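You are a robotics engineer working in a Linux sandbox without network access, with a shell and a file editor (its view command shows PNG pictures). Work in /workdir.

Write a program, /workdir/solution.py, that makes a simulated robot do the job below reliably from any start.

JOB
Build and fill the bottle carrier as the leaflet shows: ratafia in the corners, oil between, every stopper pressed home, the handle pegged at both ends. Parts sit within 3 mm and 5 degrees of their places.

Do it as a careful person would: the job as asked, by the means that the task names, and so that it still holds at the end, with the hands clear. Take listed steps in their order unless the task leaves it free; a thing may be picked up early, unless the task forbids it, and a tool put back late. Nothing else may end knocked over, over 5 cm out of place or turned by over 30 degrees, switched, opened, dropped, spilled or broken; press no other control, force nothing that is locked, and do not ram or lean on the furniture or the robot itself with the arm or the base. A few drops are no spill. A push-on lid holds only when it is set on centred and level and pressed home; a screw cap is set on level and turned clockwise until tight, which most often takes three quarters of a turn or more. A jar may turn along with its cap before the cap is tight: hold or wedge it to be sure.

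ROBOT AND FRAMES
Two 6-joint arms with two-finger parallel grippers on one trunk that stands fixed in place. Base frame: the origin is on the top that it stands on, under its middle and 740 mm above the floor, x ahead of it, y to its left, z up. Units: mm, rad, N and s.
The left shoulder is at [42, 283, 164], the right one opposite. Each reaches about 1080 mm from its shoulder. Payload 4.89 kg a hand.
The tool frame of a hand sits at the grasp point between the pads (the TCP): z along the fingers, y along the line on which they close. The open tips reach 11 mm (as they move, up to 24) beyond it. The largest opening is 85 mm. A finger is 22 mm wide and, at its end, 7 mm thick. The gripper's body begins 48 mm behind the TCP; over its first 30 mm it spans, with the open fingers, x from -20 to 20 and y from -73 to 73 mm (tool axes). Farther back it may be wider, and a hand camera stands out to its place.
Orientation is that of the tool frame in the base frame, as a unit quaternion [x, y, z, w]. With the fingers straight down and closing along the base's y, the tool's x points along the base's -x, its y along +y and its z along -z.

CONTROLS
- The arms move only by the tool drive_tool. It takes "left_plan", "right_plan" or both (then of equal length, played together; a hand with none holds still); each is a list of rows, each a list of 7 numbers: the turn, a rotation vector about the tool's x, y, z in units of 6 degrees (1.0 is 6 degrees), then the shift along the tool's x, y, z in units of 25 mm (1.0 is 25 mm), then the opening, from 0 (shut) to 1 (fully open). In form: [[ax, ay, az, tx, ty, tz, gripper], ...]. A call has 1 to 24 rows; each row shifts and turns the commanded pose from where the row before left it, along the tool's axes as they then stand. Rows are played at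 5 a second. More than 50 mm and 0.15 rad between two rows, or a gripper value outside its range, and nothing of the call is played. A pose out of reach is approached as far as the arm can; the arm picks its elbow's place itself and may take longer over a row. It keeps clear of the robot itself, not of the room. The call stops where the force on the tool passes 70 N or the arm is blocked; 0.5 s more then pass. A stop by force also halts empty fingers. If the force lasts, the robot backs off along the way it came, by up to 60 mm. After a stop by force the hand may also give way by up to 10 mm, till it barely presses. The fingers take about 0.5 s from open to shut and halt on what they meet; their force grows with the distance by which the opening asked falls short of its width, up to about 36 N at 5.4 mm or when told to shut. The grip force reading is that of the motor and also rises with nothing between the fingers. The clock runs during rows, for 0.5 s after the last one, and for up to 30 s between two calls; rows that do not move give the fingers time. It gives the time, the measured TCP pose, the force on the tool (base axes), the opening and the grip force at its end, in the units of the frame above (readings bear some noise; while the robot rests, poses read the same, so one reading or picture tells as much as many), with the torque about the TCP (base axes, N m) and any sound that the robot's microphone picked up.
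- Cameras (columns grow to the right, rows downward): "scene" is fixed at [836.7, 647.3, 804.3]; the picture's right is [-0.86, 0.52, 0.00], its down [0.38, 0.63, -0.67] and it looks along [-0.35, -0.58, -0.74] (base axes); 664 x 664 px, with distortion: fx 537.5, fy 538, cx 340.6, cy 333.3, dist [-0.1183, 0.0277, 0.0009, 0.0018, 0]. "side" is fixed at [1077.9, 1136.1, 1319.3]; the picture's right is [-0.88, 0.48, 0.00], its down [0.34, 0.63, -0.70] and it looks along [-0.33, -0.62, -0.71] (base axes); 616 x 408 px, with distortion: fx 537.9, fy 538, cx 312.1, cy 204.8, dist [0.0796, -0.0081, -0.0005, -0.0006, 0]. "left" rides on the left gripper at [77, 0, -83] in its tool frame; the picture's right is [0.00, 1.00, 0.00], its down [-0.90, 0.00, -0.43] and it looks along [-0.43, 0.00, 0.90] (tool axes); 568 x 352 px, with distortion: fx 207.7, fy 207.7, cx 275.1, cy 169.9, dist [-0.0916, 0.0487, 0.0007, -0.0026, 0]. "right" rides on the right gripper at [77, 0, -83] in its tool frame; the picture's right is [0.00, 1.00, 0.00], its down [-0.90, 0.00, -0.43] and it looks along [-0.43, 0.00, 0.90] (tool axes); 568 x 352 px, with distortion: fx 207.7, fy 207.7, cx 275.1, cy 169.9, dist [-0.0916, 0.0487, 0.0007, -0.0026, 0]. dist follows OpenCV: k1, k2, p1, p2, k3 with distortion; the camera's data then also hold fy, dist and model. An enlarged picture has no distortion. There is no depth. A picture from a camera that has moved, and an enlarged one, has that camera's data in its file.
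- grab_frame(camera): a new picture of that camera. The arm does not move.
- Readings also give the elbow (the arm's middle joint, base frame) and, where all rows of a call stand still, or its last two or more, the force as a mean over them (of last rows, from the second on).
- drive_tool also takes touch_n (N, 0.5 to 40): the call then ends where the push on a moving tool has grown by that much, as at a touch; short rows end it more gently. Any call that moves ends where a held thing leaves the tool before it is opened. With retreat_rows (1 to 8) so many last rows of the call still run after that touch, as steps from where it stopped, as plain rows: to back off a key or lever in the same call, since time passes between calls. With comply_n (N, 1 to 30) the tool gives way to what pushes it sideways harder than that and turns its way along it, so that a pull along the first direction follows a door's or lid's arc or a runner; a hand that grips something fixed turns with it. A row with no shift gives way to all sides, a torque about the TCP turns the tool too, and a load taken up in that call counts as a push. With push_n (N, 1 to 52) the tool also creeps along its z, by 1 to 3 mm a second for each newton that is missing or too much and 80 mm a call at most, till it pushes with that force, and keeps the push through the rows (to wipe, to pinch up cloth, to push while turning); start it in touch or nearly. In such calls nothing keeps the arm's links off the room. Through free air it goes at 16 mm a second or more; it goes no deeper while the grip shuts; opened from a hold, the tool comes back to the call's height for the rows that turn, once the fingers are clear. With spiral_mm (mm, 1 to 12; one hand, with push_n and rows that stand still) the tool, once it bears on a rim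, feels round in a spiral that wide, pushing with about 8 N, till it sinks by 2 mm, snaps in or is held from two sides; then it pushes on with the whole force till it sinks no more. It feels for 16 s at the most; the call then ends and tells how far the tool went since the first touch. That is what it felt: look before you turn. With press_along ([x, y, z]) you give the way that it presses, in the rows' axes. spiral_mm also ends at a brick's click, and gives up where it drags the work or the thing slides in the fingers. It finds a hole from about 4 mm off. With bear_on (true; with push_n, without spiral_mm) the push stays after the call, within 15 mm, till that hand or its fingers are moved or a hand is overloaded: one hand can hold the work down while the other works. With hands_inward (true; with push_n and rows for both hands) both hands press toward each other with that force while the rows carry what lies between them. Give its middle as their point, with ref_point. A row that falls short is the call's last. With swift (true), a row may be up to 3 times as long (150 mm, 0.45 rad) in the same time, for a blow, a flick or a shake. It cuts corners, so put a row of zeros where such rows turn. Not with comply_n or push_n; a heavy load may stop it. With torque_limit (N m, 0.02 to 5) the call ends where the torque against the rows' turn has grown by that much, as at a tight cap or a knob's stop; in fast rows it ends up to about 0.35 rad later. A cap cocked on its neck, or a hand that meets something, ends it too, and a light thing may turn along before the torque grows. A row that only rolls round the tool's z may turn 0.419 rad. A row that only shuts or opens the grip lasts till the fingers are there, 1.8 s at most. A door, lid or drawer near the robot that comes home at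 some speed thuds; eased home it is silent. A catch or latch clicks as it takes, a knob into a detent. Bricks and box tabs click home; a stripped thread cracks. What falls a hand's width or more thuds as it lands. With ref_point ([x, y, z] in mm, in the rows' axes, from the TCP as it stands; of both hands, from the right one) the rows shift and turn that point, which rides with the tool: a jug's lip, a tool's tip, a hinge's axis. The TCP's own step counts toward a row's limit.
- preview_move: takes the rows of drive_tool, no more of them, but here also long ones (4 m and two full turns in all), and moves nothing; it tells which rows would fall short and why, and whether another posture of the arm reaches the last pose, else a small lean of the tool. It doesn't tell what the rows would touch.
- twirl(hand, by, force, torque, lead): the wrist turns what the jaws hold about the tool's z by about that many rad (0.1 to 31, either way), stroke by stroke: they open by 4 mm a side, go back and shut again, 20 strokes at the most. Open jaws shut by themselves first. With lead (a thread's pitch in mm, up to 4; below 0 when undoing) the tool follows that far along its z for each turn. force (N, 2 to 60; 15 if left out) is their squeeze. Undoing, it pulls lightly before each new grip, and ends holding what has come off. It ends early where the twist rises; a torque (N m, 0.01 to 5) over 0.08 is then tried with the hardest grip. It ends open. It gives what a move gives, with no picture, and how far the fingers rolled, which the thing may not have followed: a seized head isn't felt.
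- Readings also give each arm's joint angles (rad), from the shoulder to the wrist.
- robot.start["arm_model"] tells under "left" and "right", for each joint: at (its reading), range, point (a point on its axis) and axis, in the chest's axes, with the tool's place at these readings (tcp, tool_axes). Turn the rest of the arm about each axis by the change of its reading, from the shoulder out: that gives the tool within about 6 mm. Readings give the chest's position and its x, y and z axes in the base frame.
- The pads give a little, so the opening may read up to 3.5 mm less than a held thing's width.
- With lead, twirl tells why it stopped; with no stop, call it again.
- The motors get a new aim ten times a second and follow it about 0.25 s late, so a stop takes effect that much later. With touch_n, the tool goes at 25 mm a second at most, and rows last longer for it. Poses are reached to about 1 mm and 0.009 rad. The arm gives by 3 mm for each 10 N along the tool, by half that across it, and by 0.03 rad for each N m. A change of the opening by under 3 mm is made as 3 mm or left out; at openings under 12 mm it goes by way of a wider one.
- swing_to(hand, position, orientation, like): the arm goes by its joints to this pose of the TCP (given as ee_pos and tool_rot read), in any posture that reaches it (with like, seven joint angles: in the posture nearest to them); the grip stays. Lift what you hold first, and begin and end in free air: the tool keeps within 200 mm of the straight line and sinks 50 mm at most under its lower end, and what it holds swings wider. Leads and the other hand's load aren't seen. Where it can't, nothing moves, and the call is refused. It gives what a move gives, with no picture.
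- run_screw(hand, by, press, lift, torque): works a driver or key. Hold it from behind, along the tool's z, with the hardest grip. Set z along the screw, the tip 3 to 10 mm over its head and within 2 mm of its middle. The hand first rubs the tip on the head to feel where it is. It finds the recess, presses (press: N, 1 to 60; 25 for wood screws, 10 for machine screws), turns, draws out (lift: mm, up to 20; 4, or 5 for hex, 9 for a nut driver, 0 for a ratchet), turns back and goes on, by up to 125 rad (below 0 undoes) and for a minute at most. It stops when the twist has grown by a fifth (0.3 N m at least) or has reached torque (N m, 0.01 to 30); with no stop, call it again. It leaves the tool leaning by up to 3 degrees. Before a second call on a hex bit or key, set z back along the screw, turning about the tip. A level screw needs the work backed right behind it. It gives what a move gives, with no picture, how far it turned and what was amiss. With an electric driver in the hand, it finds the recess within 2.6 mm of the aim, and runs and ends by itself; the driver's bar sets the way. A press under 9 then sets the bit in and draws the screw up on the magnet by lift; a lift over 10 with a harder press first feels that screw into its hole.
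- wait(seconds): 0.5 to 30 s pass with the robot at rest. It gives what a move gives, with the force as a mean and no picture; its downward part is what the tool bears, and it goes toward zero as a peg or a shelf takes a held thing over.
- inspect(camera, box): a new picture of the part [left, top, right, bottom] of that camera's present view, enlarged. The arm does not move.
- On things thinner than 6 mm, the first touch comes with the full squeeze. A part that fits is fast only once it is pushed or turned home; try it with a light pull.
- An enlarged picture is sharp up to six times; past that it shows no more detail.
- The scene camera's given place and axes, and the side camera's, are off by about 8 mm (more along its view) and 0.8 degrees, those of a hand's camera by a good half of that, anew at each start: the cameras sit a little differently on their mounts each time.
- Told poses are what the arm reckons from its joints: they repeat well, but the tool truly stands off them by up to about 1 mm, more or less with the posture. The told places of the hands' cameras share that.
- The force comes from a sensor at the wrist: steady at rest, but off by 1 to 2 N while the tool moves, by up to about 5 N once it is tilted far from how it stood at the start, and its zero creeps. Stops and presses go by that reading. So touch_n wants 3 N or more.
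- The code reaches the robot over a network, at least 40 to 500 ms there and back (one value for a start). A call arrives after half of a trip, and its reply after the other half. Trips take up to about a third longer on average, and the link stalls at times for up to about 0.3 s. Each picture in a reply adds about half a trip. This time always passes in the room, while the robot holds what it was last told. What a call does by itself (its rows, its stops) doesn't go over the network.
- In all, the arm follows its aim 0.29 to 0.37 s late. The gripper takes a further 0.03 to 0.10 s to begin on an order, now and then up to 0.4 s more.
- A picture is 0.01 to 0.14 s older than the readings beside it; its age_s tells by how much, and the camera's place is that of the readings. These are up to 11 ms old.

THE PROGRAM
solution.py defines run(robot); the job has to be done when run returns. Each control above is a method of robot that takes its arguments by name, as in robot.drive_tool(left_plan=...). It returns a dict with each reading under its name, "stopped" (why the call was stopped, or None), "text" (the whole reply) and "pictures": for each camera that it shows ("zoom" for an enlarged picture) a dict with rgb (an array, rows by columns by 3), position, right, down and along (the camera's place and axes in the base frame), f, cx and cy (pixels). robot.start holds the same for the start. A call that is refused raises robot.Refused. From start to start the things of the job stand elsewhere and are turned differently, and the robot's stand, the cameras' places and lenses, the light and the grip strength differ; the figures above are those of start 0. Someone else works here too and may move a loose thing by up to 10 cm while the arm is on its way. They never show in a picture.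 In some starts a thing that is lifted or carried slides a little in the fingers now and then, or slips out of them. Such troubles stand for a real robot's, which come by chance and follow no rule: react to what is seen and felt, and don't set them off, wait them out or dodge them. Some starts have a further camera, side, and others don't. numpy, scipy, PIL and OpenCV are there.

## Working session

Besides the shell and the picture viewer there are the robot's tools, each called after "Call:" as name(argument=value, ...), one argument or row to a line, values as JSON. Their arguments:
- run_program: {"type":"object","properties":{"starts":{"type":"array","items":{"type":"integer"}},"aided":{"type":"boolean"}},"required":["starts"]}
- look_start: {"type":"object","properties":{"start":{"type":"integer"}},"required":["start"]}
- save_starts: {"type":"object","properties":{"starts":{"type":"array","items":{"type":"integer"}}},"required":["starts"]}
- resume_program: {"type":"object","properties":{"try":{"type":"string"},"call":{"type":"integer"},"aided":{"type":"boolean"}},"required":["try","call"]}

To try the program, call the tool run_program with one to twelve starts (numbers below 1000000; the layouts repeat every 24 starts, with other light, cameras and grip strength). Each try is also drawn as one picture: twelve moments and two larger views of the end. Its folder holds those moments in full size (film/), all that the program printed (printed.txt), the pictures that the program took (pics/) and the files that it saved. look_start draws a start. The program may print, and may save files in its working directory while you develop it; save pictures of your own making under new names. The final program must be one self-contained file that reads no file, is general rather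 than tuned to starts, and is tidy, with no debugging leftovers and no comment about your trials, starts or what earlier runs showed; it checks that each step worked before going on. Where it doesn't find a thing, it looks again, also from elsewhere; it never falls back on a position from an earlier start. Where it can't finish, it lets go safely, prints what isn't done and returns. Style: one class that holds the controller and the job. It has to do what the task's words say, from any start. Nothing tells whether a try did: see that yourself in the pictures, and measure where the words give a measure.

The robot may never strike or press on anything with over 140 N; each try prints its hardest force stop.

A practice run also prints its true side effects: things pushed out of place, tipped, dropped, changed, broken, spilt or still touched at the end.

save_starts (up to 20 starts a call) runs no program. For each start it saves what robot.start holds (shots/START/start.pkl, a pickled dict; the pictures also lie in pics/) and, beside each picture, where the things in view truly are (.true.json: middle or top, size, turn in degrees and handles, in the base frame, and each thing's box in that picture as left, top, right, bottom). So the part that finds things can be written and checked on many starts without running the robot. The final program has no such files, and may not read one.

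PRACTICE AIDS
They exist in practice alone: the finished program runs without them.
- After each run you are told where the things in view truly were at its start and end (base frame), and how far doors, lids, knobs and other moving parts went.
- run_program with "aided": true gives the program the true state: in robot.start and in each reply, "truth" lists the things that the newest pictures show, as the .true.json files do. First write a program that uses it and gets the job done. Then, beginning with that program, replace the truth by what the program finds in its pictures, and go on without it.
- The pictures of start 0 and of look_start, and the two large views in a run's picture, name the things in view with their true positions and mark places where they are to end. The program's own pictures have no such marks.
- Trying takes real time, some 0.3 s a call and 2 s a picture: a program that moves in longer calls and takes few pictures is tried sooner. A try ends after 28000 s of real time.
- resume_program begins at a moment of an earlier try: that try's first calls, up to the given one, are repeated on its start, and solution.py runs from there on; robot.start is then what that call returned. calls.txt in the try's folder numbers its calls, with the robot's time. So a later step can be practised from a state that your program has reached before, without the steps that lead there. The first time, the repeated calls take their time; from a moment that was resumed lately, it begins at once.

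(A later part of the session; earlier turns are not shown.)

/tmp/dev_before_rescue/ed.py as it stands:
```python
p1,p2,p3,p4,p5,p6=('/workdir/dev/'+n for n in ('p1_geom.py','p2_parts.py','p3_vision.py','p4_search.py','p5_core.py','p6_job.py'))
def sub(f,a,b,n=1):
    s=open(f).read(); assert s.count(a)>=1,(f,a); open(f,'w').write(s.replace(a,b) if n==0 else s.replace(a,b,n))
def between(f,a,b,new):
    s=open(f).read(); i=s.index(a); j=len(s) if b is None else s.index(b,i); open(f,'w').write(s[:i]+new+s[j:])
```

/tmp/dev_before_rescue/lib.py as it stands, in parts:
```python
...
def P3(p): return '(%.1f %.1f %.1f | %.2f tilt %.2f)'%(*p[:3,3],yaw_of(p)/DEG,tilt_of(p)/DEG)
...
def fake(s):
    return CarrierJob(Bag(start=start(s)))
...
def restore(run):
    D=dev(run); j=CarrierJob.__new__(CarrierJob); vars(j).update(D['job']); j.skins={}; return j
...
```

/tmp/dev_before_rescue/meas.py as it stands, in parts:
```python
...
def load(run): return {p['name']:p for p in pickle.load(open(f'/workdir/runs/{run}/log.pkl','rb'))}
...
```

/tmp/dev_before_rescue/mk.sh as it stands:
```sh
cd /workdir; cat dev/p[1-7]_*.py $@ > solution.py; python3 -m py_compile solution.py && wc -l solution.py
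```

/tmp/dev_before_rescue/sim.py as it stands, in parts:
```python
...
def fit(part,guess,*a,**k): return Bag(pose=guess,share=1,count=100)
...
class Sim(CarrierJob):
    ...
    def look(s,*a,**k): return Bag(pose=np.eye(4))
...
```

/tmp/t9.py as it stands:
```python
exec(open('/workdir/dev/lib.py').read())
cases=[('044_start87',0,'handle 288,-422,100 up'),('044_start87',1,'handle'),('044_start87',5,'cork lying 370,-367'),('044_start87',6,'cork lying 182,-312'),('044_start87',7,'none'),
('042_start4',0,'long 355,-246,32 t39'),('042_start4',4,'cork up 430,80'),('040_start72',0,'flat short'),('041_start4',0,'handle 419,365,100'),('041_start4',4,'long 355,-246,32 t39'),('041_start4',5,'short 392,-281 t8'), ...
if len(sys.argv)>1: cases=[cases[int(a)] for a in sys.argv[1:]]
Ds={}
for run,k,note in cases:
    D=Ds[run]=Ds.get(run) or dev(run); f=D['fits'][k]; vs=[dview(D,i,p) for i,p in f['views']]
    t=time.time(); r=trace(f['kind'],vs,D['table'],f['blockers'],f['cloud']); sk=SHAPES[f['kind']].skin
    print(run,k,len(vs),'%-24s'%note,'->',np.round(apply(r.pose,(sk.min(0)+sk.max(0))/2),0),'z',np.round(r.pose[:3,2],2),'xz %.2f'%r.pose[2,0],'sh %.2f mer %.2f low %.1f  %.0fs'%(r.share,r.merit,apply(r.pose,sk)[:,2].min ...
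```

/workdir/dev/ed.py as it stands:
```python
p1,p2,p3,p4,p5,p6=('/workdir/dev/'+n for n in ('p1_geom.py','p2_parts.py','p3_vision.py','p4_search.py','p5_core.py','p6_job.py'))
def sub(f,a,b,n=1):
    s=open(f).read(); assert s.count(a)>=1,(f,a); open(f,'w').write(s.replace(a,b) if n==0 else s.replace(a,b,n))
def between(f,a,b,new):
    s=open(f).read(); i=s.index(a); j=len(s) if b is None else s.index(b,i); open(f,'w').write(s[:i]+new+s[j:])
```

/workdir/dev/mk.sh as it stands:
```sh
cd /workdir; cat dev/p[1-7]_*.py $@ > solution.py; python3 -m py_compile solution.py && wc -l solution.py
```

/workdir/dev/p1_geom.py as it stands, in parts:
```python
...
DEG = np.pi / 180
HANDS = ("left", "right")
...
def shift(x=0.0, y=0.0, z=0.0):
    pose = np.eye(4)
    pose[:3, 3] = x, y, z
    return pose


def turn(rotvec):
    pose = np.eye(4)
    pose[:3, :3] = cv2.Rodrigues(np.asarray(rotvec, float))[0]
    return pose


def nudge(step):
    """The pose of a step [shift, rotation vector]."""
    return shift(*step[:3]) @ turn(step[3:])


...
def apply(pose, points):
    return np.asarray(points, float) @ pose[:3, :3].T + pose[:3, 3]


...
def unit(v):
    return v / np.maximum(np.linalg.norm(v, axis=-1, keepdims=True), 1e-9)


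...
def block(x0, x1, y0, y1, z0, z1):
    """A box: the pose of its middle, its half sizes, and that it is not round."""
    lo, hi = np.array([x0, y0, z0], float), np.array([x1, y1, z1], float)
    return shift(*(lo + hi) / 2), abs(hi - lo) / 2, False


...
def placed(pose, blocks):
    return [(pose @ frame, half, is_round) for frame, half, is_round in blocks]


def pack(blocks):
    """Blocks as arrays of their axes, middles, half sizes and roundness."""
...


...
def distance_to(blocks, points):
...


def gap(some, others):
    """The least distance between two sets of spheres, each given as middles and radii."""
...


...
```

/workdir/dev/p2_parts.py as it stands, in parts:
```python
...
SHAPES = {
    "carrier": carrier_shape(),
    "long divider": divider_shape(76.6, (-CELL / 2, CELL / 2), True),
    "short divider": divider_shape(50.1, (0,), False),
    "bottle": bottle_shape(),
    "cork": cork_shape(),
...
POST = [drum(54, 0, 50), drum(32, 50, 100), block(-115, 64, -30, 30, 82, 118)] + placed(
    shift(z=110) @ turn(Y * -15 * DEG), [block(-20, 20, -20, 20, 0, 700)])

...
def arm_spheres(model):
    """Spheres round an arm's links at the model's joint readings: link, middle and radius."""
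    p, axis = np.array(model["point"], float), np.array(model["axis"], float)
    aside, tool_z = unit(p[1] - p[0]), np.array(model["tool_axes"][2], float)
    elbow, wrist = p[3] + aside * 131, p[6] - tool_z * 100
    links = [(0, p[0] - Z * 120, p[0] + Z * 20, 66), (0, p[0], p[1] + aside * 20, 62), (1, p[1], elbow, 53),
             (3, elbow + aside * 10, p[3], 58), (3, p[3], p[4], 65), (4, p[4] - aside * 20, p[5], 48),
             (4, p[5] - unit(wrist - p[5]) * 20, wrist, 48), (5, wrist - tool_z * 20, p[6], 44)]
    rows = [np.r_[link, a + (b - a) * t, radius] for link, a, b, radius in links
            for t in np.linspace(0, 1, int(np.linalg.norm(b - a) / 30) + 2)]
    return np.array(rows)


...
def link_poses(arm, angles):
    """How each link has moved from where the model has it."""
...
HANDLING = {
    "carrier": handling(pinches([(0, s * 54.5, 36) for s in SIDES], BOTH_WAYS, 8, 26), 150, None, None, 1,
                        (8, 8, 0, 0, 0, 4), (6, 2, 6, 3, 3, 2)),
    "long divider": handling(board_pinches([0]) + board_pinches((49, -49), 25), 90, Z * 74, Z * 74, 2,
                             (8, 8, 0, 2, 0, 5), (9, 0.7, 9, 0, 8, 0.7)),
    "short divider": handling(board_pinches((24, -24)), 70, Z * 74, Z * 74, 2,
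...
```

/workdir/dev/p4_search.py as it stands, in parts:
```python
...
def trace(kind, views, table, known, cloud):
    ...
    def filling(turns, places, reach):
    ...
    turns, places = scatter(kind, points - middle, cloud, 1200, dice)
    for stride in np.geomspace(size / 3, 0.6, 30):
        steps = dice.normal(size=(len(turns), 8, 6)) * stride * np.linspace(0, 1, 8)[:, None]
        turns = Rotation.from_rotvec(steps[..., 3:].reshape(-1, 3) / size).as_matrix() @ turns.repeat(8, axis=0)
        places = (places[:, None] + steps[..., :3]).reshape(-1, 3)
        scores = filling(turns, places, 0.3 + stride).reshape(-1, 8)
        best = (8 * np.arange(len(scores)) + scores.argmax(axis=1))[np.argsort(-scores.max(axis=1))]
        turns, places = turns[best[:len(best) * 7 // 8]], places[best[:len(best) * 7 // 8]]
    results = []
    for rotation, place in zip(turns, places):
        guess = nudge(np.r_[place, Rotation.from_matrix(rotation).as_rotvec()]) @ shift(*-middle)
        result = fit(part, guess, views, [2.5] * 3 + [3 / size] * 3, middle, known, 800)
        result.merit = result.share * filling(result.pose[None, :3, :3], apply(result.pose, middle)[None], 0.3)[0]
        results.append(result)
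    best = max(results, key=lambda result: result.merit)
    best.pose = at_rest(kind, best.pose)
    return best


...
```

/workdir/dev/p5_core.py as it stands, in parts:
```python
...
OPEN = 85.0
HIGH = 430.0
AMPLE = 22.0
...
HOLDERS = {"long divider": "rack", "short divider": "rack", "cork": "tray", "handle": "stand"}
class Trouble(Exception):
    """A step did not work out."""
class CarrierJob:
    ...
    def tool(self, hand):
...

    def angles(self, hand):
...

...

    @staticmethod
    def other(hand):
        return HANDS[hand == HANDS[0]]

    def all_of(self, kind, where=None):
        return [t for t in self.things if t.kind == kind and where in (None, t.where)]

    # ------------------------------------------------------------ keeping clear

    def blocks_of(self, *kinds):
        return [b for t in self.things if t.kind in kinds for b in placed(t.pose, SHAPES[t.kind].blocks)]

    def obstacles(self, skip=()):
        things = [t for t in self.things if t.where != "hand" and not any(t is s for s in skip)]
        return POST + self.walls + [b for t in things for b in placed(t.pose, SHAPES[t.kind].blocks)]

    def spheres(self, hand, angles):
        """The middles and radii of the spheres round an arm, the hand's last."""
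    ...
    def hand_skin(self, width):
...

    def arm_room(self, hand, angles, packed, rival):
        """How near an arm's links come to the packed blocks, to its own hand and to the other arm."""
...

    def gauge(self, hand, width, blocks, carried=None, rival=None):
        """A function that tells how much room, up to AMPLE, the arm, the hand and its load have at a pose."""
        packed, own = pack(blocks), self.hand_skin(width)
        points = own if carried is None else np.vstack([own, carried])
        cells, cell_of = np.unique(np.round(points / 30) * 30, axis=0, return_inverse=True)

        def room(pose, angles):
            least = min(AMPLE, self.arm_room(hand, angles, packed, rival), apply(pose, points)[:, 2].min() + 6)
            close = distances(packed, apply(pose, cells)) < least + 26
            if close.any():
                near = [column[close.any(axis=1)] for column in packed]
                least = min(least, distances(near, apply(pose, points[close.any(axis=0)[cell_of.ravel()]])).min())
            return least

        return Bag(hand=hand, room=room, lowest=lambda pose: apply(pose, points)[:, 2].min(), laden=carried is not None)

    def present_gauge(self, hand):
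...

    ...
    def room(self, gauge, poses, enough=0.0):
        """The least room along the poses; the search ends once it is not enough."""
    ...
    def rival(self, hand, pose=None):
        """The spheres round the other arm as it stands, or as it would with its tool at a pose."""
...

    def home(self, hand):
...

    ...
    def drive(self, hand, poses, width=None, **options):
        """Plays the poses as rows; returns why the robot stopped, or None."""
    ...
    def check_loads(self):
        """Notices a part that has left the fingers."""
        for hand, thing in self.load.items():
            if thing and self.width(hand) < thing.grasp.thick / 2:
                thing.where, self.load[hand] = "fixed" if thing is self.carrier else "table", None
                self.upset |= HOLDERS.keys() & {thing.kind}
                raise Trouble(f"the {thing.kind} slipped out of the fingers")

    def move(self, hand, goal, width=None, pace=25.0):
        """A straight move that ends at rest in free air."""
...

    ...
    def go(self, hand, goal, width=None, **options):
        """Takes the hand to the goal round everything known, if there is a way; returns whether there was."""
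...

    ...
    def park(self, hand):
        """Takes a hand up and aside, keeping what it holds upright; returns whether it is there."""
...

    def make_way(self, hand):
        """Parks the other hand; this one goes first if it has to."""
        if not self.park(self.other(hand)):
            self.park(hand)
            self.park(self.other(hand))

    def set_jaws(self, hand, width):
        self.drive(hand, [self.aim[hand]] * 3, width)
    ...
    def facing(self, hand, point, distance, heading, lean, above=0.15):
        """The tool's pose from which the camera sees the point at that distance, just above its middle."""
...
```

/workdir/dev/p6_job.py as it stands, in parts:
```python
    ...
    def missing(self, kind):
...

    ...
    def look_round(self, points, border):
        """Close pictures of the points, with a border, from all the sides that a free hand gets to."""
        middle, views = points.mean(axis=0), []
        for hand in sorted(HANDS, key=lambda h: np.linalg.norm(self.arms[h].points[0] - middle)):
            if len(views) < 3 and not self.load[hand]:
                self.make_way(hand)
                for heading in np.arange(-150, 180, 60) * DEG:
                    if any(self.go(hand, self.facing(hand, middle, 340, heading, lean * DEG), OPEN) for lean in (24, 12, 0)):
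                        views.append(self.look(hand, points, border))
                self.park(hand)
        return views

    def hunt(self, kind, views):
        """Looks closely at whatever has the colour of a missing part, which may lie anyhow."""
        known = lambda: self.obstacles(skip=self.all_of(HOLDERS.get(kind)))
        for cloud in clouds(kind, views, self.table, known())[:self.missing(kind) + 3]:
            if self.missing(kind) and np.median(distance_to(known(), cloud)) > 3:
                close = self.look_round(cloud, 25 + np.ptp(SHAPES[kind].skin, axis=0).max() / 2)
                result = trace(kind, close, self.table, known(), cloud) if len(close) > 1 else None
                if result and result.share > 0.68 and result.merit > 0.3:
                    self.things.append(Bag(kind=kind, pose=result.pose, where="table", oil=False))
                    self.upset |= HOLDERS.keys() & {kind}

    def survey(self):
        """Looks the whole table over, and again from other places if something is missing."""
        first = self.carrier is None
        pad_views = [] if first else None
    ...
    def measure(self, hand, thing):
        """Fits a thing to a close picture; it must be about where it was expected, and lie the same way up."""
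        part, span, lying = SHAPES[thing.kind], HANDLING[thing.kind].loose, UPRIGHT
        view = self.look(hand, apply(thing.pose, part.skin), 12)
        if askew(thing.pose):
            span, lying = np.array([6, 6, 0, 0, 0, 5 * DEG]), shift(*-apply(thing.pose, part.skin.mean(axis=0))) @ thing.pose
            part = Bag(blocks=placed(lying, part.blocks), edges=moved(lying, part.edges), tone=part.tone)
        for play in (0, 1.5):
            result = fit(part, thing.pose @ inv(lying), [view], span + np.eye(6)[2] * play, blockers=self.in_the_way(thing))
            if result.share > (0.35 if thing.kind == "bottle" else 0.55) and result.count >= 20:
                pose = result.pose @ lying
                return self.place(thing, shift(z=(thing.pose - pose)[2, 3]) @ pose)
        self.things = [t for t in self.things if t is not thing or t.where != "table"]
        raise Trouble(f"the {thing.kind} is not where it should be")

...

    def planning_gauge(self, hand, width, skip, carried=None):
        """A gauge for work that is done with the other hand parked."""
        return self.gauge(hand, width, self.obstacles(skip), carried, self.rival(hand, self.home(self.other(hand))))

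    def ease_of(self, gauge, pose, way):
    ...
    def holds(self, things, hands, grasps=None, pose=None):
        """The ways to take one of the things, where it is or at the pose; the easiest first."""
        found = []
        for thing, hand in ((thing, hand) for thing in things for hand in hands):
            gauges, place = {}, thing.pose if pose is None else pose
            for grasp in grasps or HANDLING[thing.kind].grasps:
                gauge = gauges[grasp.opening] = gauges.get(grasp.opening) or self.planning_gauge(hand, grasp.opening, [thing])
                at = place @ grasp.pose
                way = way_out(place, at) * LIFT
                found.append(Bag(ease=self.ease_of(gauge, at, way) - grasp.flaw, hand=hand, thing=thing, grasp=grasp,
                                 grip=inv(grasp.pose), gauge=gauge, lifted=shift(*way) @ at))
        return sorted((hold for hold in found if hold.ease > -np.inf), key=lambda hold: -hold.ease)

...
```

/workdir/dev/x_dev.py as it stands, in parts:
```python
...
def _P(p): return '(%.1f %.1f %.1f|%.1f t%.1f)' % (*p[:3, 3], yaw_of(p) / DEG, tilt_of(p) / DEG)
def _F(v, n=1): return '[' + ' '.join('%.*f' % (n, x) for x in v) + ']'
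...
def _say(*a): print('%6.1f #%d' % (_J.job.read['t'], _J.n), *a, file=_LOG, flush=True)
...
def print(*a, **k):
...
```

```bash
cd /workdir; export OMP_NUM_THREADS=1 OPENBLAS_NUM_THREADS=1; sed -n 70,120p dev/sim.py; python3 - <<'E'
exec(open('/workdir/dev/lib.py').read())
j=restore('045_start13'); h='left'
a=np.array([-1.182,-0.942,0,2.169,1.225,1.573,0.391])
m,r=j.spheres(h,a); L=slice(0,-6)
for n,b in (('post',POST),('walls',j.walls)):
    d=distance_to(b,m[L])-r[L]; k=d.argmin(); print(n,d.min().round(1),j.arms[h].links[k],m[k].round())
up=np.flatnonzero(j.arms[h].links<=1); print('self',gap((m[up],r[up]),(m[-12:],r[-12:])))
d=np.linalg.norm(m[up][:,None]-m[-12:],axis=2)-r[up][:,None]-r[-12:]; print(np.unravel_index(d.argmin(),d.shape))
E
grep -h "would meet\|out of reach" runs/0[34]*/log.txt | grep -v WHY | cut -c1-220 | head -20
```

```text
        return r
    def play(s):
        t=time.process_time(); err=''
        try: s.lift_hands(); s.survey(); s.build(); s.lift_hands(); s.survey()
        except Trouble as e:
            tb=traceback.extract_tb(e.__traceback__); err=f'FAIL {e} in '+'/'.join(f.name for f in tb[2:] )+f' seat {sum(x.part is not None for x in s.seats)}'
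            s.tb=e.__traceback__
            while s.tb.tb_next: s.tb=s.tb.tb_next
            s.loc=s.tb.tb_frame.f_locals
        print(s.n,err or 'ok','least %.0f rows %d cpu %.0f'%(s.least,s.rows,time.process_time()-t),s.notes,flush=True)
        return s
def _one(n): Sim(n,'v' in sys.argv).play()
if __name__=='__main__' and sys.argv[0].endswith('sim.py'):
    ns=[int(a) for a in sys.argv[1:] if a.isdigit()] or list(range(24))
    import multiprocessing as mp
    cv2.setNumThreads(1)
    with mp.Pool(2) as p: p.map(_one,ns,1)
post 14.0 3 [-38.  88. 414.]
walls 52.2 3 [-64.  99. 414.]
self 94.0134051221153
(np.int64(10), np.int64(10))
1172.8 #482   EXTRA left hand out of reach, approached as far as the arm can row 10 (row 10: the arm would meet the robot's body; short by 6.0 mm and 0.105 rad)
1533.3 #604   EXTRA left hand out of reach, approached as far as the arm can row 7 (row 7: the arm would meet the robot's body; short by 3.0 mm and 0.0 rad)
```

```bash
cd /workdir; export OMP_NUM_THREADS=1 OPENBLAS_NUM_THREADS=1; (time python3 dev/sim.py) > /tmp/sim_base.txt 2>&1; sort -n /tmp/sim_base.txt | cut -c1-260
```

```text
Still running in the background as job /tmp/bash_jobs.1000/7f95844153c9 (pid 6447).
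```

```bash
cd /workdir; sort -n /tmp/sim_base.txt | cut -c1-240
```

```text
0 ok least 2 rows 2792 cpu 175 ['moved carrier 28mm 40deg', 'moved handle 82mm 0deg', 'moved peg 221mm 120deg']
real	19m34.737s
sys	0m0.386s
user	37m54.779s
1 ok least 5 rows 2853 cpu 114 ['moved carrier 120mm 30deg', 'moved bottle 89mm 0deg', 'moved peg 161mm -150deg']
2 ok least 6 rows 2756 cpu 118 ['moved carrier 28mm 20deg', 'moved peg 28mm 0deg']
3 ok least 12 rows 2725 cpu 78 ['moved peg 0mm 30deg']
4 ok least 5 rows 2593 cpu 70 []
5 ok least 10 rows 2600 cpu 66 ['moved peg 0mm 60deg']
6 ok least 9 rows 2601 cpu 67 ['moved peg 40mm -0deg']
7 ok least 9 rows 2498 cpu 74 ['moved carrier 0mm -10deg']
8 ok least 8 rows 2661 cpu 119 ['moved carrier 0mm -20deg', 'moved peg 156mm -150deg']
9 ok least 5 rows 2616 cpu 66 []
10 ok least 11 rows 2729 cpu 74 ['moved peg 0mm -60deg']
11 ok least 9 rows 2661 cpu 80 ['moved peg 0mm -60deg']
12 ok least 6 rows 2636 cpu 92 ['moved peg 0mm 30deg']
13 ok least 7 rows 2580 cpu 97 ['moved peg 0mm -60deg']
14 ok least 9 rows 2683 cpu 78 ['moved peg 20mm -30deg']
15 ok least 17 rows 2960 cpu 113 ['moved carrier 20mm 0deg', 'moved peg 220mm 30deg', 'moved peg 45mm 120deg']
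16 ok least 6 rows 2588 cpu 95 ['moved peg 20mm -30deg', 'moved peg 28mm -0deg']
17 ok least 11 rows 2709 cpu 110 ['moved carrier 28mm -10deg', 'moved peg 0mm -30deg']
18 ok least 3 rows 2830 cpu 115 ['moved peg 0mm 30deg', 'moved peg 28mm -0deg']
19 ok least 3 rows 2688 cpu 101 ['moved carrier 40mm 10deg']
20 ok least 1 rows 2846 cpu 93 ['moved carrier 0mm 20deg', 'moved peg 60mm 60deg', 'moved peg 0mm -30deg']
21 ok least 2 rows 2676 cpu 88 ['moved peg 0mm -30deg']
22 ok least 5 rows 2774 cpu 104 ['moved peg 0mm 30deg', 'moved peg 20mm 0deg']
23 ok least 3 rows 2636 cpu 88 ['moved peg 45mm 90deg']
```

```bash
cd /workdir; ls shots | tr '\n' ' '; ls shots/13/pics; python3 - <<'E'
import cv2,glob
ims=[]
for s in (0,13,20):
    f=glob.glob(f'/workdir/shots/{s}/pics/*scene.png')[0]; im=cv2.imread(f); ims.append(im)
import numpy as np
cv2.imwrite('/tmp/m.png',np.hstack([cv2.resize(i,(664,664)) for i in ims]))
E
```

```text
0 1 10 11 12 13 14 15 16 17 18 19 2 20 21 22 23 3 4 5 6 7 8 9 000_left.json
000_left.png
000_left.true.json
000_right.json
000_right.png
000_right.true.json
000_scene.json
000_scene.png
000_scene.true.json
000_side.json
000_side.png
000_side.true.json
```

View /tmp/m.png

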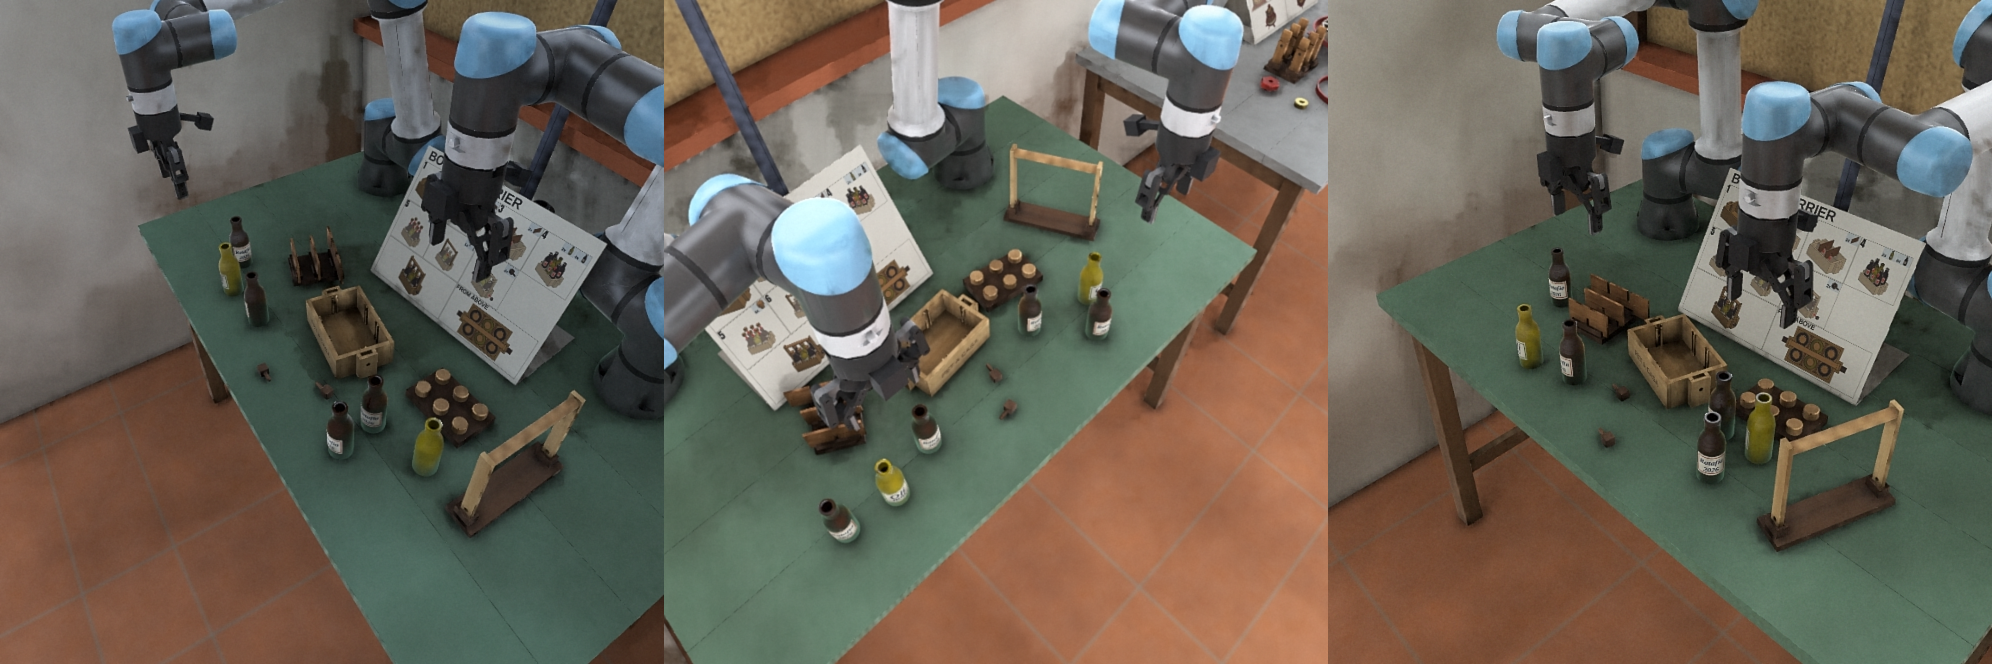

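```bash
cd /workdir; export OMP_NUM_THREADS=1 OPENBLAS_NUM_THREADS=1; cat > /tmp/x_sill.py <<'E'

def _work(s):
    s.clear_part = lambda hand, poses: poses
    for hand in HANDS:
        s.move(hand, shift(z=HIGH - s.aim[hand][2, 3]) @ s.aim[hand]); s.move(hand, s.home(hand))
    for hand in HANDS[::-1]:
        arm = s.arms[hand]
        for tilt in (0.2, -0.04, -0.25, -0.5):
            def pose(b):
                e = 1.15 - 0.85 * tilt
                return link_poses(arm, np.array([b, tilt, 0, e, e + tilt, 1.571, b]))[-1] @ arm.tool
            b = 0.1
            try:
                s.move(hand, pose(b))
                while b < 0.95:
                    m, r = s.spheres(hand, s.angles(hand)); k = np.flatnonzero(arm.links == 1)
                    low = k[(m[k, 2] > 230) & (m[k, 2] < 330)]
                    near = (m[low, 0].min() - 50 < -72) or b > 0.7
                    b += 0.008 if near else 0.06
                    s.drive(hand, [pose(b)] * 2)
                    if 'leant' in s.read['text']: break
            except Trouble as e: _say('T', e)
            m, r = s.spheres(hand, s.angles(hand)); k = np.flatnonzero(arm.links <= 1)
            _say('SILL', hand, tilt, _F(s.angles(hand)[:2], 3), [l for l in s.read['text'].split('\n') if 'leant' in l or 'reach' in l], _P(s.tool(hand)))
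            _say('   ', ' '.join('%.0f@%.0f' % (x, z) for x, z in m[k][:, [0, 2]][5:]))
            s.aim[hand] = s.tool(hand)
            s.move(hand, pose(b - 0.15)); s.move(hand, pose(0.1))
        s.move(hand, s.home(hand))
CarrierJob.work = _work
E
python3 - <<'E'
exec(open('/workdir/dev/lib.py').read())
j=fake(0)
for hand in HANDS:
    arm=j.arms[hand]
    for tilt in (0.2,-0.04,-0.25,-0.5):
        e=1.15-.85*tilt
        for b in (.1,.8):
            p=link_poses(arm,np.array([b,tilt,0,e,e+tilt,1.571,b]))[-1]@arm.tool; print(hand,tilt,b,P3(p),p[2,2].round(2))
E
sh dev/mk.sh dev/x_dev.py /tmp/x_sill.py
```

```text
left 0.2 0.1 (590.9 232.2 487.9 | -179.99 tilt 0.01) -1.0
left 0.2 0.8 (345.1 -65.5 487.9 | -179.99 tilt 0.01) -1.0
left -0.04 0.1 (484.4 242.9 509.0 | -179.99 tilt 0.01) -1.0
left -0.04 0.8 (270.5 11.2 509.0 | -179.99 tilt 0.01) -1.0
left -0.25 0.1 (391.4 252.2 507.3 | -179.99 tilt 0.01) -1.0
left -0.25 0.8 (205.4 78.3 507.3 | -179.99 tilt 0.01) -1.0
left -0.5 0.1 (286.5 262.7 481.5 | -179.99 tilt 0.01) -1.0
left -0.5 0.8 (132.0 153.9 481.5 | -179.99 tilt 0.01) -1.0
right 0.2 0.1 (590.9 -232.0 487.8 | 180.00 tilt 0.02) -1.0
right 0.2 0.8 (345.0 65.7 487.8 | 180.00 tilt 0.02) -1.0
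right -0.04 0.1 (484.4 -242.7 508.9 | 180.00 tilt 0.02) -1.0
right -0.04 0.8 (270.5 -11.1 508.9 | 180.00 tilt 0.02) -1.0
right -0.25 0.1 (391.4 -252.0 507.2 | 180.00 tilt 0.02) -1.0
right -0.25 0.8 (205.3 -78.1 507.2 | 180.00 tilt 0.02) -1.0
right -0.5 0.1 (286.5 -262.5 481.4 | 180.00 tilt 0.02) -1.0
right -0.5 0.8 (131.9 -153.7 481.4 | 180.00 tilt 0.02) -1.0
2119 solution.py
```

Call:
run_program(
  starts=[0,13],
)

```text
start 0: the program ran to its end; ended at 379 s after 277 calls; force stops 0; side effects: none; picture: runs/046_start0/film.png
truly, at the start (base frame, mm): wooden bottle carrier middle [457.0, 30.0, 29.0], turned 80.0 degrees; long divider middle [364.0, -179.0, 37.0], turned 71.0 degrees; short divider middle [448.0, -209.0, 37.0], turned 71.0 degrees; short divider middle [406.0, -194.0, 37.0], turned 71.0 degrees; small ratafia bottle middle [586.0, -118.0, 63.0], turned 41.0 degrees; small oil bottle middle [594.0, -231.0, 63.0], turned 72.0 degrees; small ratafia bottle middle [538.0, -306.0, 63.0], turned 177.0 degrees; small ratafia bottle middle [525.0, 221.0, 63.0], turned 115.0 degrees; small oil bottle middle [497.0, 336.0, 63.0], turned -22.0 degrees; small ratafia bottle middle [600.0, 235.0, 63.0], turned 90.0 degrees; carrier handle middle [412.0, 441.0, 100.0], turned -178.0 degrees; handle peg middle [640.0, 25.0, 9.0], turned -91.0 degrees; handle peg middle [565.0, 114.0, 9.0], turned 103.0 degrees; cork stopper middle [418.0, 221.0, 21.0], turned 94.0 degrees; cork stopper middle [415.0, 269.0, 21.0], turned 94.0 degrees; cork stopper middle [412.0, 317.0, 21.0], turned 94.0 degrees
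truly, at the end (base frame, mm): wooden bottle carrier middle [457.0, 30.0, 29.0], turned 80.0 degrees; long divider middle [364.0, -179.0, 37.0], turned 71.0 degrees; short divider middle [448.0, -209.0, 37.0], turned 71.0 degrees; short divider middle [406.0, -194.0, 37.0], turned 71.0 degrees; small ratafia bottle middle [586.0, -118.0, 63.0], turned 41.0 degrees; small oil bottle middle [594.0, -231.0, 63.0], turned 72.0 degrees; small ratafia bottle middle [538.0, -306.0, 63.0], turned 177.0 degrees; small ratafia bottle middle [525.0, 221.0, 63.0], turned 115.0 degrees; small oil bottle middle [497.0, 336.0, 63.0], turned -22.0 degrees; small ratafia bottle middle [600.0, 235.0, 63.0], turned 90.0 degrees; carrier handle middle [412.0, 441.0, 100.0], turned -178.0 degrees; handle peg middle [640.0, 25.0, 9.0], turned -91.0 degrees; handle peg middle [565.0, 114.0, 9.0], turned 103.0 degrees; cork stopper middle [418.0, 221.0, 21.0], turned 94.0 degrees; cork stopper middle [415.0, 269.0, 21.0], turned 94.0 degrees; cork stopper middle [412.0, 317.0, 21.0], turned 94.0 degrees

start 13: the program ran to its end; ended at 355 s after 276 calls; force stops 0; side effects: none; picture: runs/046_start13/film.png
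truly, at the start (base frame, mm): wooden bottle carrier middle [412.0, 37.0, 29.0], turned 97.0 degrees; long divider middle [358.0, -172.0, 37.0], turned 61.0 degrees; short divider middle [437.0, -215.0, 37.0], turned 61.0 degrees; short divider middle [397.0, -194.0, 37.0], turned 61.0 degrees; small ratafia bottle middle [547.0, -101.0, 63.0], turned 88.0 degrees; small oil bottle middle [579.0, -201.0, 63.0], turned 80.0 degrees; small ratafia bottle middle [569.0, -299.0, 63.0], turned 69.0 degrees; small ratafia bottle middle [501.0, 196.0, 63.0], turned 100.0 degrees; small oil bottle middle [533.0, 336.0, 63.0], turned 104.0 degrees; small ratafia bottle middle [600.0, 283.0, 63.0], turned 83.0 degrees; carrier handle middle [334.0, 439.0, 100.0], turned -153.0 degrees; handle peg middle [525.0, 74.0, 9.0], turned -10.0 degrees; handle peg middle [601.0, 36.0, 9.0], turned 100.0 degrees; cork stopper middle [399.0, 189.0, 21.0], turned 82.0 degrees; cork stopper middle [406.0, 237.0, 21.0], turned 82.0 degrees; cork stopper middle [413.0, 284.0, 21.0], turned 82.0 degrees
truly, at the end (base frame, mm): wooden bottle carrier middle [412.0, 37.0, 29.0], turned 97.0 degrees; long divider middle [358.0, -172.0, 37.0], turned 61.0 degrees; short divider middle [437.0, -215.0, 37.0], turned 61.0 degrees; short divider middle [397.0, -194.0, 37.0], turned 61.0 degrees; small ratafia bottle middle [547.0, -101.0, 63.0], turned 88.0 degrees; small oil bottle middle [579.0, -201.0, 63.0], turned 80.0 degrees; small ratafia bottle middle [569.0, -299.0, 63.0], turned 69.0 degrees; small ratafia bottle middle [501.0, 196.0, 63.0], turned 100.0 degrees; small oil bottle middle [533.0, 336.0, 63.0], turned 104.0 degrees; small ratafia bottle middle [600.0, 283.0, 63.0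], turned 83.0 degrees; carrier handle middle [334.0, 439.0, 100.0], turned -153.0 degrees; handle peg middle [525.0, 74.0, 9.0], turned -10.0 degrees; handle peg middle [601.0, 36.0, 9.0], turned 100.0 degrees; cork stopper middle [399.0, 189.0, 21.0], turned 82.0 degrees; cork stopper middle [406.0, 237.0, 21.0], turned 82.0 degrees; cork stopper middle [413.0, 284.0, 21.0], turned 82.0 degrees
```

```bash
cd /workdir; for s in 0 13; do grep -A1 "SILL" runs/046_start$s/log.txt | grep -v "^--" | cut -c12-260; done
```

```text
SILL right 0.2 [0.871 0.201] ['the right upper arm leant on something, up to 74 N'] (309.5 84.9 487.6|-180.0 t0.2)
    60@184 60@164 40@164 20@164 -0@164 -20@164 -41@164 -61@164 -45@164 -42@192 -38@220 -35@247 -31@275 -27@303 -24@331 -20@358 -16@386 -13@414 -9@442 -5@469 -2@497 2@525 6@553 9@580
SILL right -0.04 [0.784 -0.040] ['the right upper arm leant on something, up to 21 N'] (276.9 -14.4 508.3|180.0 t0.0)
    60@184 60@164 42@164 23@164 4@164 -14@164 -33@164 -51@164 -37@164 -38@192 -39@221 -40@249 -41@277 -41@306 -42@334 -43@362 -44@391 -45@419 -45@447 -46@475 -47@504 -48@532 -49@560 -49@589
 SILL right -0.25 [0.723 -0.251] ['the right upper arm leant on something, up to 45 N'] (231.3 -90.5 506.7|179.9 t0.0)
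     60@184 60@164 43@164 25@164 8@164 -10@164 -27@164 -44@164 -31@164 -37@191 -42@219 -47@246 -52@274 -58@301 -63@329 -68@356 -73@384 -79@411 -84@438 -89@466 -95@493 -100@521 -105@548 -110@576
 SILL right -0.5 [0.194 -0.499] ['the right upper arm leant on something, up to 22 N'] (270.8 -241.9 481.5|179.9 t0.1)
     60@184 60@164 55@164 50@164 45@164 40@164 35@164 30@164 33@164 20@189 7@214 -6@239 -20@264 -33@288 -46@313 -60@338 -73@363 -86@388 -100@413 -113@438 -126@463 -139@487 -153@512 -166@537
 SILL left 0.2 [0.873 0.202] ['the left upper arm leant on something, up to 52 N'] (309.5 -85.7 487.9|-179.9 t0.0)
     60@184 60@164 40@164 20@164 -0@164 -21@164 -41@164 -61@164 -46@164 -42@192 -38@220 -35@247 -31@275 -27@303 -24@331 -20@358 -16@386 -13@414 -9@442 -5@469 -2@497 2@525 6@553 9@580
 SILL left -0.04 [0.785 -0.040] ['the left upper arm leant on something, up to 82 N'] (276.6 14.0 507.4|-179.7 t0.1)
     60@184 60@164 41@164 23@164 4@164 -14@164 -33@164 -52@164 -37@164 -38@192 -39@221 -40@249 -41@277 -41@306 -42@334 -43@362 -44@391 -45@419 -45@447 -46@475 -47@504 -48@532 -49@560 -49@589
 SILL left -0.25 [0.723 -0.246] ['the left upper arm leant on something, up to 35 N'] (231.5 89.9 507.7|-179.8 t0.2)
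     60@184 60@164 43@164 25@164 8@164 -10@164 -27@164 -44@164 -31@164 -36@191 -42@219 -47@246 -52@274 -57@301 -62@329 -67@356 -73@384 -78@411 -83@439 -88@466 -93@494 -98@521 -104@549 -109@576
 SILL left -0.5 [0.195 -0.497] ['the left upper arm leant on something, up to 21 N'] (271.3 241.5 481.0|179.8 t0.1)
     60@184 60@164 55@164 50@164 45@164 40@164 35@164 29@164 33@164 20@189 7@214 -6@239 -20@264 -33@289 -46@313 -59@338 -73@363 -86@388 -99@413 -112@438 -126@463 -139@488 -152@513 -165@538
SILL right 0.2 [0.871 0.199] ['the right upper arm leant on something, up to 73 N'] (309.3 84.7 487.4|-180.0 t0.2)
    60@184 60@164 40@164 20@164 -1@164 -21@164 -41@164 -61@164 -46@164 -42@192 -39@220 -35@247 -31@275 -28@303 -24@331 -20@359 -17@386 -13@414 -10@442 -6@470 -2@497 1@525 5@553 8@581
SILL right -0.04 [0.785 -0.040] ['the right upper arm leant on something, up to 83 N'] (276.1 -13.9 507.8|179.7 t0.2)
    60@184 60@164 41@164 23@164 4@164 -15@164 -33@164 -52@164 -38@164 -39@192 -39@221 -40@249 -41@277 -42@306 -43@334 -43@362 -44@391 -45@419 -46@447 -47@476 -47@504 -48@532 -49@560 -50@589
 SILL right -0.25 [0.724 -0.246] ['the right upper arm leant on something, up to 62 N'] (232.1 -89.9 507.7|179.7 t0.2)
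     60@184 60@164 42@164 25@164 7@164 -10@164 -27@164 -45@164 -32@164 -37@192 -42@219 -47@247 -52@274 -57@302 -63@329 -68@356 -73@384 -78@411 -83@439 -88@466 -94@494 -99@521 -104@549 -109@576
 SILL right -0.5 [0.194 -0.499] ['the right upper arm leant on something, up to 24 N'] (270.7 -241.7 480.5|-179.9 t0.2)
     60@184 60@164 55@164 50@164 45@164 40@164 34@164 29@164 33@164 20@189 7@214 -7@239 -20@264 -33@289 -47@313 -60@338 -73@363 -87@388 -100@413 -113@438 -126@463 -140@488 -153@512 -166@537
 SILL left 0.2 [0.871 0.201] ['the left upper arm leant on something, up to 81 N'] (310.0 -85.2 487.5|180.0 t0.1)
     60@184 60@164 40@164 20@164 -0@164 -21@164 -41@164 -61@164 -46@164 -42@192 -38@220 -35@247 -31@275 -27@303 -24@331 -20@358 -16@386 -13@414 -9@442 -6@469 -2@497 2@525 5@553 9@581
 SILL left -0.04 [0.784 -0.040] ['the left upper arm leant on something, up to 32 N'] (277.3 14.4 508.4|-179.9 t0.0)
     60@184 60@164 41@164 23@164 4@164 -14@164 -33@164 -52@164 -38@164 -38@192 -39@221 -40@249 -41@277 -42@306 -42@334 -43@362 -44@391 -45@419 -46@447 -46@476 -47@504 -48@532 -49@560 -50@589
 SILL left -0.25 [0.721 -0.250] ['the left upper arm leant on something, up to 70 N'] (231.6 90.3 506.5|-179.8 t0.1)
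     60@184 60@164 43@164 25@164 8@164 -10@164 -27@164 -44@164 -31@164 -36@192 -42@219 -47@246 -52@274 -57@301 -63@329 -68@356 -73@384 -79@411 -84@439 -89@466 -94@494 -100@521 -105@548 -110@576
 SILL left -0.5 [0.185 -0.501] ['the left upper arm leant on something, up to 5 N'] (271.6 243.9 480.9|179.7 t0.0)
     60@184 60@164 55@164 50@164 45@164 41@164 36@164 31@164 35@164 21@189 8@214 -6@239 -19@263 -32@288 -46@313 -59@338 -72@363 -86@388 -99@413 -113@437 -126@462 -139@487 -153@512 -166@537
```

```bash
cd /workdir; export OMP_NUM_THREADS=1 OPENBLAS_NUM_THREADS=1; cp -r dev /tmp/dev_before_bulge; python3 - <<'E'
exec(open('/workdir/dev/ed.py').read())
sub(p2,'''    links = [(0, p[0] - Z * 120, p[0] + Z * 20, 66), (0, p[0], p[1] + aside * 20, 62), (1, p[1], elbow, 53),
''','''    bulge = p[1] + aside * 22 + unit(elbow - p[1]) * 53
    links = [(0, p[0] - Z * 120, p[0] + Z * 20, 66), (0, p[0], p[1] + aside * 20, 62), (1, bulge, bulge, 65), (1, p[1], elbow, 53),
''')
sub(p2,"[block(-20, 20, -20, 20, 0, 700)]","[block(-32, 32, -32, 32, 0, 700)]")
sub(p5,'''    def gauge(self, hand, width, blocks, carried=None, rival=None):
        """A function that tells how much room, up to AMPLE, the arm, the hand and its load have at a pose."""
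        packed, own = pack(blocks), self.hand_skin(width)
''','''    def gauge(self, hand, width, blocks, carried=None, rival=None, wanted=()):
        """A function that tells how much room, up to AMPLE, the arm, the hand and its load have at a pose.

        The wanted blocks are in the way of the arm's links alone.
        """
        packed, all_packed, own = pack(blocks), pack([*blocks, *wanted]), self.hand_skin(width)
''')
sub(p5,"least = min(AMPLE, self.arm_room(hand, angles, packed, rival)","least = min(AMPLE, self.arm_room(hand, angles, all_packed, rival)")
sub(p6,'''    def planning_gauge(self, hand, width, skip, carried=None):
        """A gauge for work that is done with the other hand parked."""
        return self.gauge(hand, width, self.obstacles(skip), carried, self.rival(hand, self.home(self.other(hand))))
''','''    def planning_gauge(self, hand, width, skip, carried=None, wanted=()):
        """A gauge for work that is done with the other hand parked."""
        return self.gauge(hand, width, self.obstacles(skip), carried, self.rival(hand, self.home(self.other(hand))), wanted)
''')
sub(p6,'''            gauges, place = {}, thing.pose if pose is None else pose
            for grasp in grasps or HANDLING[thing.kind].grasps:
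                gauge = gauges[grasp.opening] = gauges.get(grasp.opening) or self.planning_gauge(hand, grasp.opening, [thing])
                at = place @ grasp.pose
''','''            place, ways = thing.pose if pose is None else pose, grasps or HANDLING[thing.kind].grasps
            gauges = {opening: self.planning_gauge(hand, opening, [thing], wanted=placed(place, SHAPES[thing.kind].blocks))
                      for opening in {grasp.opening for grasp in ways}}
            for grasp in ways:
                gauge, at = gauges[grasp.opening], place @ grasp.pose
''')
between(p6,"                for heading in np.arange(-150, 180, 60) * DEG:\n                    if any(self.go(hand, self.facing","                self.park(hand)\n        return views\n\n    def hunt",'''                gauge = self.present_gauge(hand)
                for heading in np.arange(-150, 180, 60) * DEG:
                    poses = (self.facing(hand, middle, 340, heading, lean * DEG) for lean in (24, 12, 0))
                    if any(self.room(gauge, [pose]) > 15 and self.go(hand, pose, OPEN) for pose in poses):
                        views.append(self.look(hand, points, border))
''')
between(p4,"    results = []\n    for rotation, place in zip(turns, places)","    best.pose = at_rest",'''
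    def fitted(about_middle):
        result = fit(part, about_middle @ shift(*-middle), views, [2.5] * 3 + [3 / size] * 3, middle, known, 800)
        result.merit = result.share * filling(result.pose[None, :3, :3], apply(result.pose, middle)[None], 0.3)[0]
        return result

    guesses = [nudge(np.r_[place, rotvec]) for place, rotvec in zip(places, Rotation.from_matrix(turns).as_rotvec())]
    results = sorted(map(fitted, guesses), key=lambda result: -result.merit)[:2]
    results += [fitted(result.pose @ shift(*middle) @ turn(axis * np.pi)) for result in results for axis in (X, Y, Z)]
    best = max(results, key=lambda result: result.merit)
''')
between(p5,"                thing.where, self.load[hand] = \"fixed\" if","                raise Trouble(f\"the {thing.kind} slipped",'''                thing.where, self.load[hand] = "fixed" if thing is self.carrier else "table", None
                self.lose(thing)
''')
sub(p5,'''    # ------------------------------------------------------------ keeping clear
''','''    def lose(self, thing):
        """Strikes a loose part off the list; one that stood in a holder may now lie anyhow."""
        self.things = [t for t in self.things if t is not thing or t.where != "table"]
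        self.upset |= HOLDERS.keys() & {thing.kind}

    # ------------------------------------------------------------ keeping clear
''')
sub(p6,'''        self.things = [t for t in self.things if t is not thing or t.where != "table"]
        raise Trouble(f"the {thing.kind} is not where''','''        self.lose(thing)
        raise Trouble(f"the {thing.kind} is not where''')
sub(p6,'''                    self.upset |= HOLDERS.keys() & {kind}

    def survey''','''                    self.upset |= HOLDERS.keys() & {kind}
        if self.missing(kind):
            self.upset.discard(kind)

    def survey''')
E
sh dev/mk.sh; python3 /tmp/t9.py 2 5 6 9 13 ; (time python3 dev/sim.py) > /tmp/sim_new.txt 2>&1; sort -n /tmp/sim_new.txt | cut -c1-260
```

```text
2019 solution.py
044_start87 5 3 cork lying 370,-367      -> [ 370. -370.   11.] z [0.12 0.55 0.83] xz 0.56 sh 0.37 mer 0.32 low -4.9  6s
042_start4 0 6 long 355,-246,32 t39     -> [ 356. -244.   33.] z [0.57 0.27 0.78] xz 0.02 sh 0.83 mer 0.69 low 10.2  12s
042_start4 4 5 cork up 430,80           -> [430.  80.  14.] z [-0.  0.  1.] xz 0.00 sh 0.77 mer 0.44 low -0.0  8s
041_start4 4 6 long 355,-246,32 t39     -> [ 361. -241.   34.] z [-0.18 -0.16 -0.97] xz 0.07 sh 0.62 mer 0.54 low 3.7  13s
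041_start4 12 5 cork 430,80              -> [430.  80.  14.] z [0. 0. 1.] xz 0.00 sh 0.76 mer 0.76 low -0.0  8s
Still running in the background as job /tmp/bash_jobs.1000/106ad2ae79c7 (pid 6891).
```

```bash
cat /tmp/bash_jobs.1000/106ad2ae79c7/rc 2>/dev/null; sort -n /tmp/sim_new.txt | cut -c1-260; pgrep -af sim.py
```

```text
0

0 ok least 2 rows 2783 cpu 250 ['moved carrier 28mm 40deg', 'moved handle 82mm 0deg', 'moved peg 221mm 120deg']
real	24m35.815s
sys	0m0.506s
user	48m5.721s
1 ok least 5 rows 2853 cpu 154 ['moved carrier 120mm 30deg', 'moved bottle 89mm 0deg', 'moved peg 161mm -150deg']
2 ok least 6 rows 2756 cpu 151 ['moved carrier 28mm 20deg', 'moved peg 28mm 0deg']
3 ok least 12 rows 2725 cpu 96 ['moved peg 0mm 30deg']
4 ok least 5 rows 2593 cpu 98 []
5 ok least 10 rows 2600 cpu 113 ['moved peg 0mm 60deg']
6 ok least 9 rows 2601 cpu 122 ['moved peg 40mm -0deg']
7 ok least 9 rows 2522 cpu 133 ['moved carrier 0mm -10deg']
8 ok least 8 rows 2658 cpu 166 ['moved carrier 0mm -20deg', 'moved peg 156mm -150deg']
9 ok least 5 rows 2616 cpu 101 []
10 ok least 11 rows 2729 cpu 97 ['moved peg 0mm -60deg']
11 ok least 9 rows 2661 cpu 100 ['moved peg 0mm -60deg']
12 ok least 6 rows 2636 cpu 107 ['moved peg 0mm 30deg']
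13 ok least 7 rows 2593 cpu 97 ['moved peg 0mm -60deg']
14 ok least 9 rows 2674 cpu 88 ['moved peg 20mm -30deg']
15 ok least 17 rows 3055 cpu 124 ['moved carrier 20mm 0deg', 'moved peg 221mm 30deg', 'moved peg 45mm 120deg']
16 ok least 6 rows 2588 cpu 119 ['moved peg 20mm -30deg', 'moved peg 28mm -0deg']
17 ok least 11 rows 2726 cpu 123 ['moved carrier 28mm -10deg', 'moved peg 0mm -30deg']
18 ok least 1 rows 2762 cpu 119 ['moved carrier 45mm 20deg', 'moved peg 0mm 60deg']
19 ok least 3 rows 2684 cpu 125 ['moved carrier 40mm 10deg']
20 ok least 1 rows 2846 cpu 117 ['moved carrier 0mm 20deg', 'moved peg 60mm 60deg', 'moved peg 0mm -30deg']
21 ok least 2 rows 2676 cpu 104 ['moved peg 0mm -30deg']
22 ok least 5 rows 2774 cpu 95 ['moved peg 0mm 30deg', 'moved peg 20mm 0deg']
23 ok least 3 rows 2643 cpu 86 ['moved peg 45mm 90deg']
```

```bash
cd /workdir; sh dev/mk.sh dev/x_dev.py; cat /tmp/a3.py | head -40
```

```text
2107 solution.py
exec(open('/workdir/dev/lib.py').read())
for run in sorted(glob.glob('/workdir/runs/%s_*'%sys.argv[1])):
    D=dev(run.split('/')[-1]); c=None; out=[]
    for f in D['fits']:
        if f['kind']=='carrier' and not np.any(f['pivot']): c=f['pose']
        if f['kind']=='other' and f['span'][0]==5:
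            p=apply(inv(c),f['pose'][:3,3]); cell=np.array([round(p[0]/53)*53,26.5*np.sign(p[1])]); g=apply(inv(c),f['guess'][:3,3])
            out.append('(%+.0f,%+.0f): %+.1f %+.1f [%+.1f %+.1f]'%(*np.sign(cell),*(p[:2]-cell),*(g[:2]-cell)))
    print(run[-7:],' '.join(out))
```

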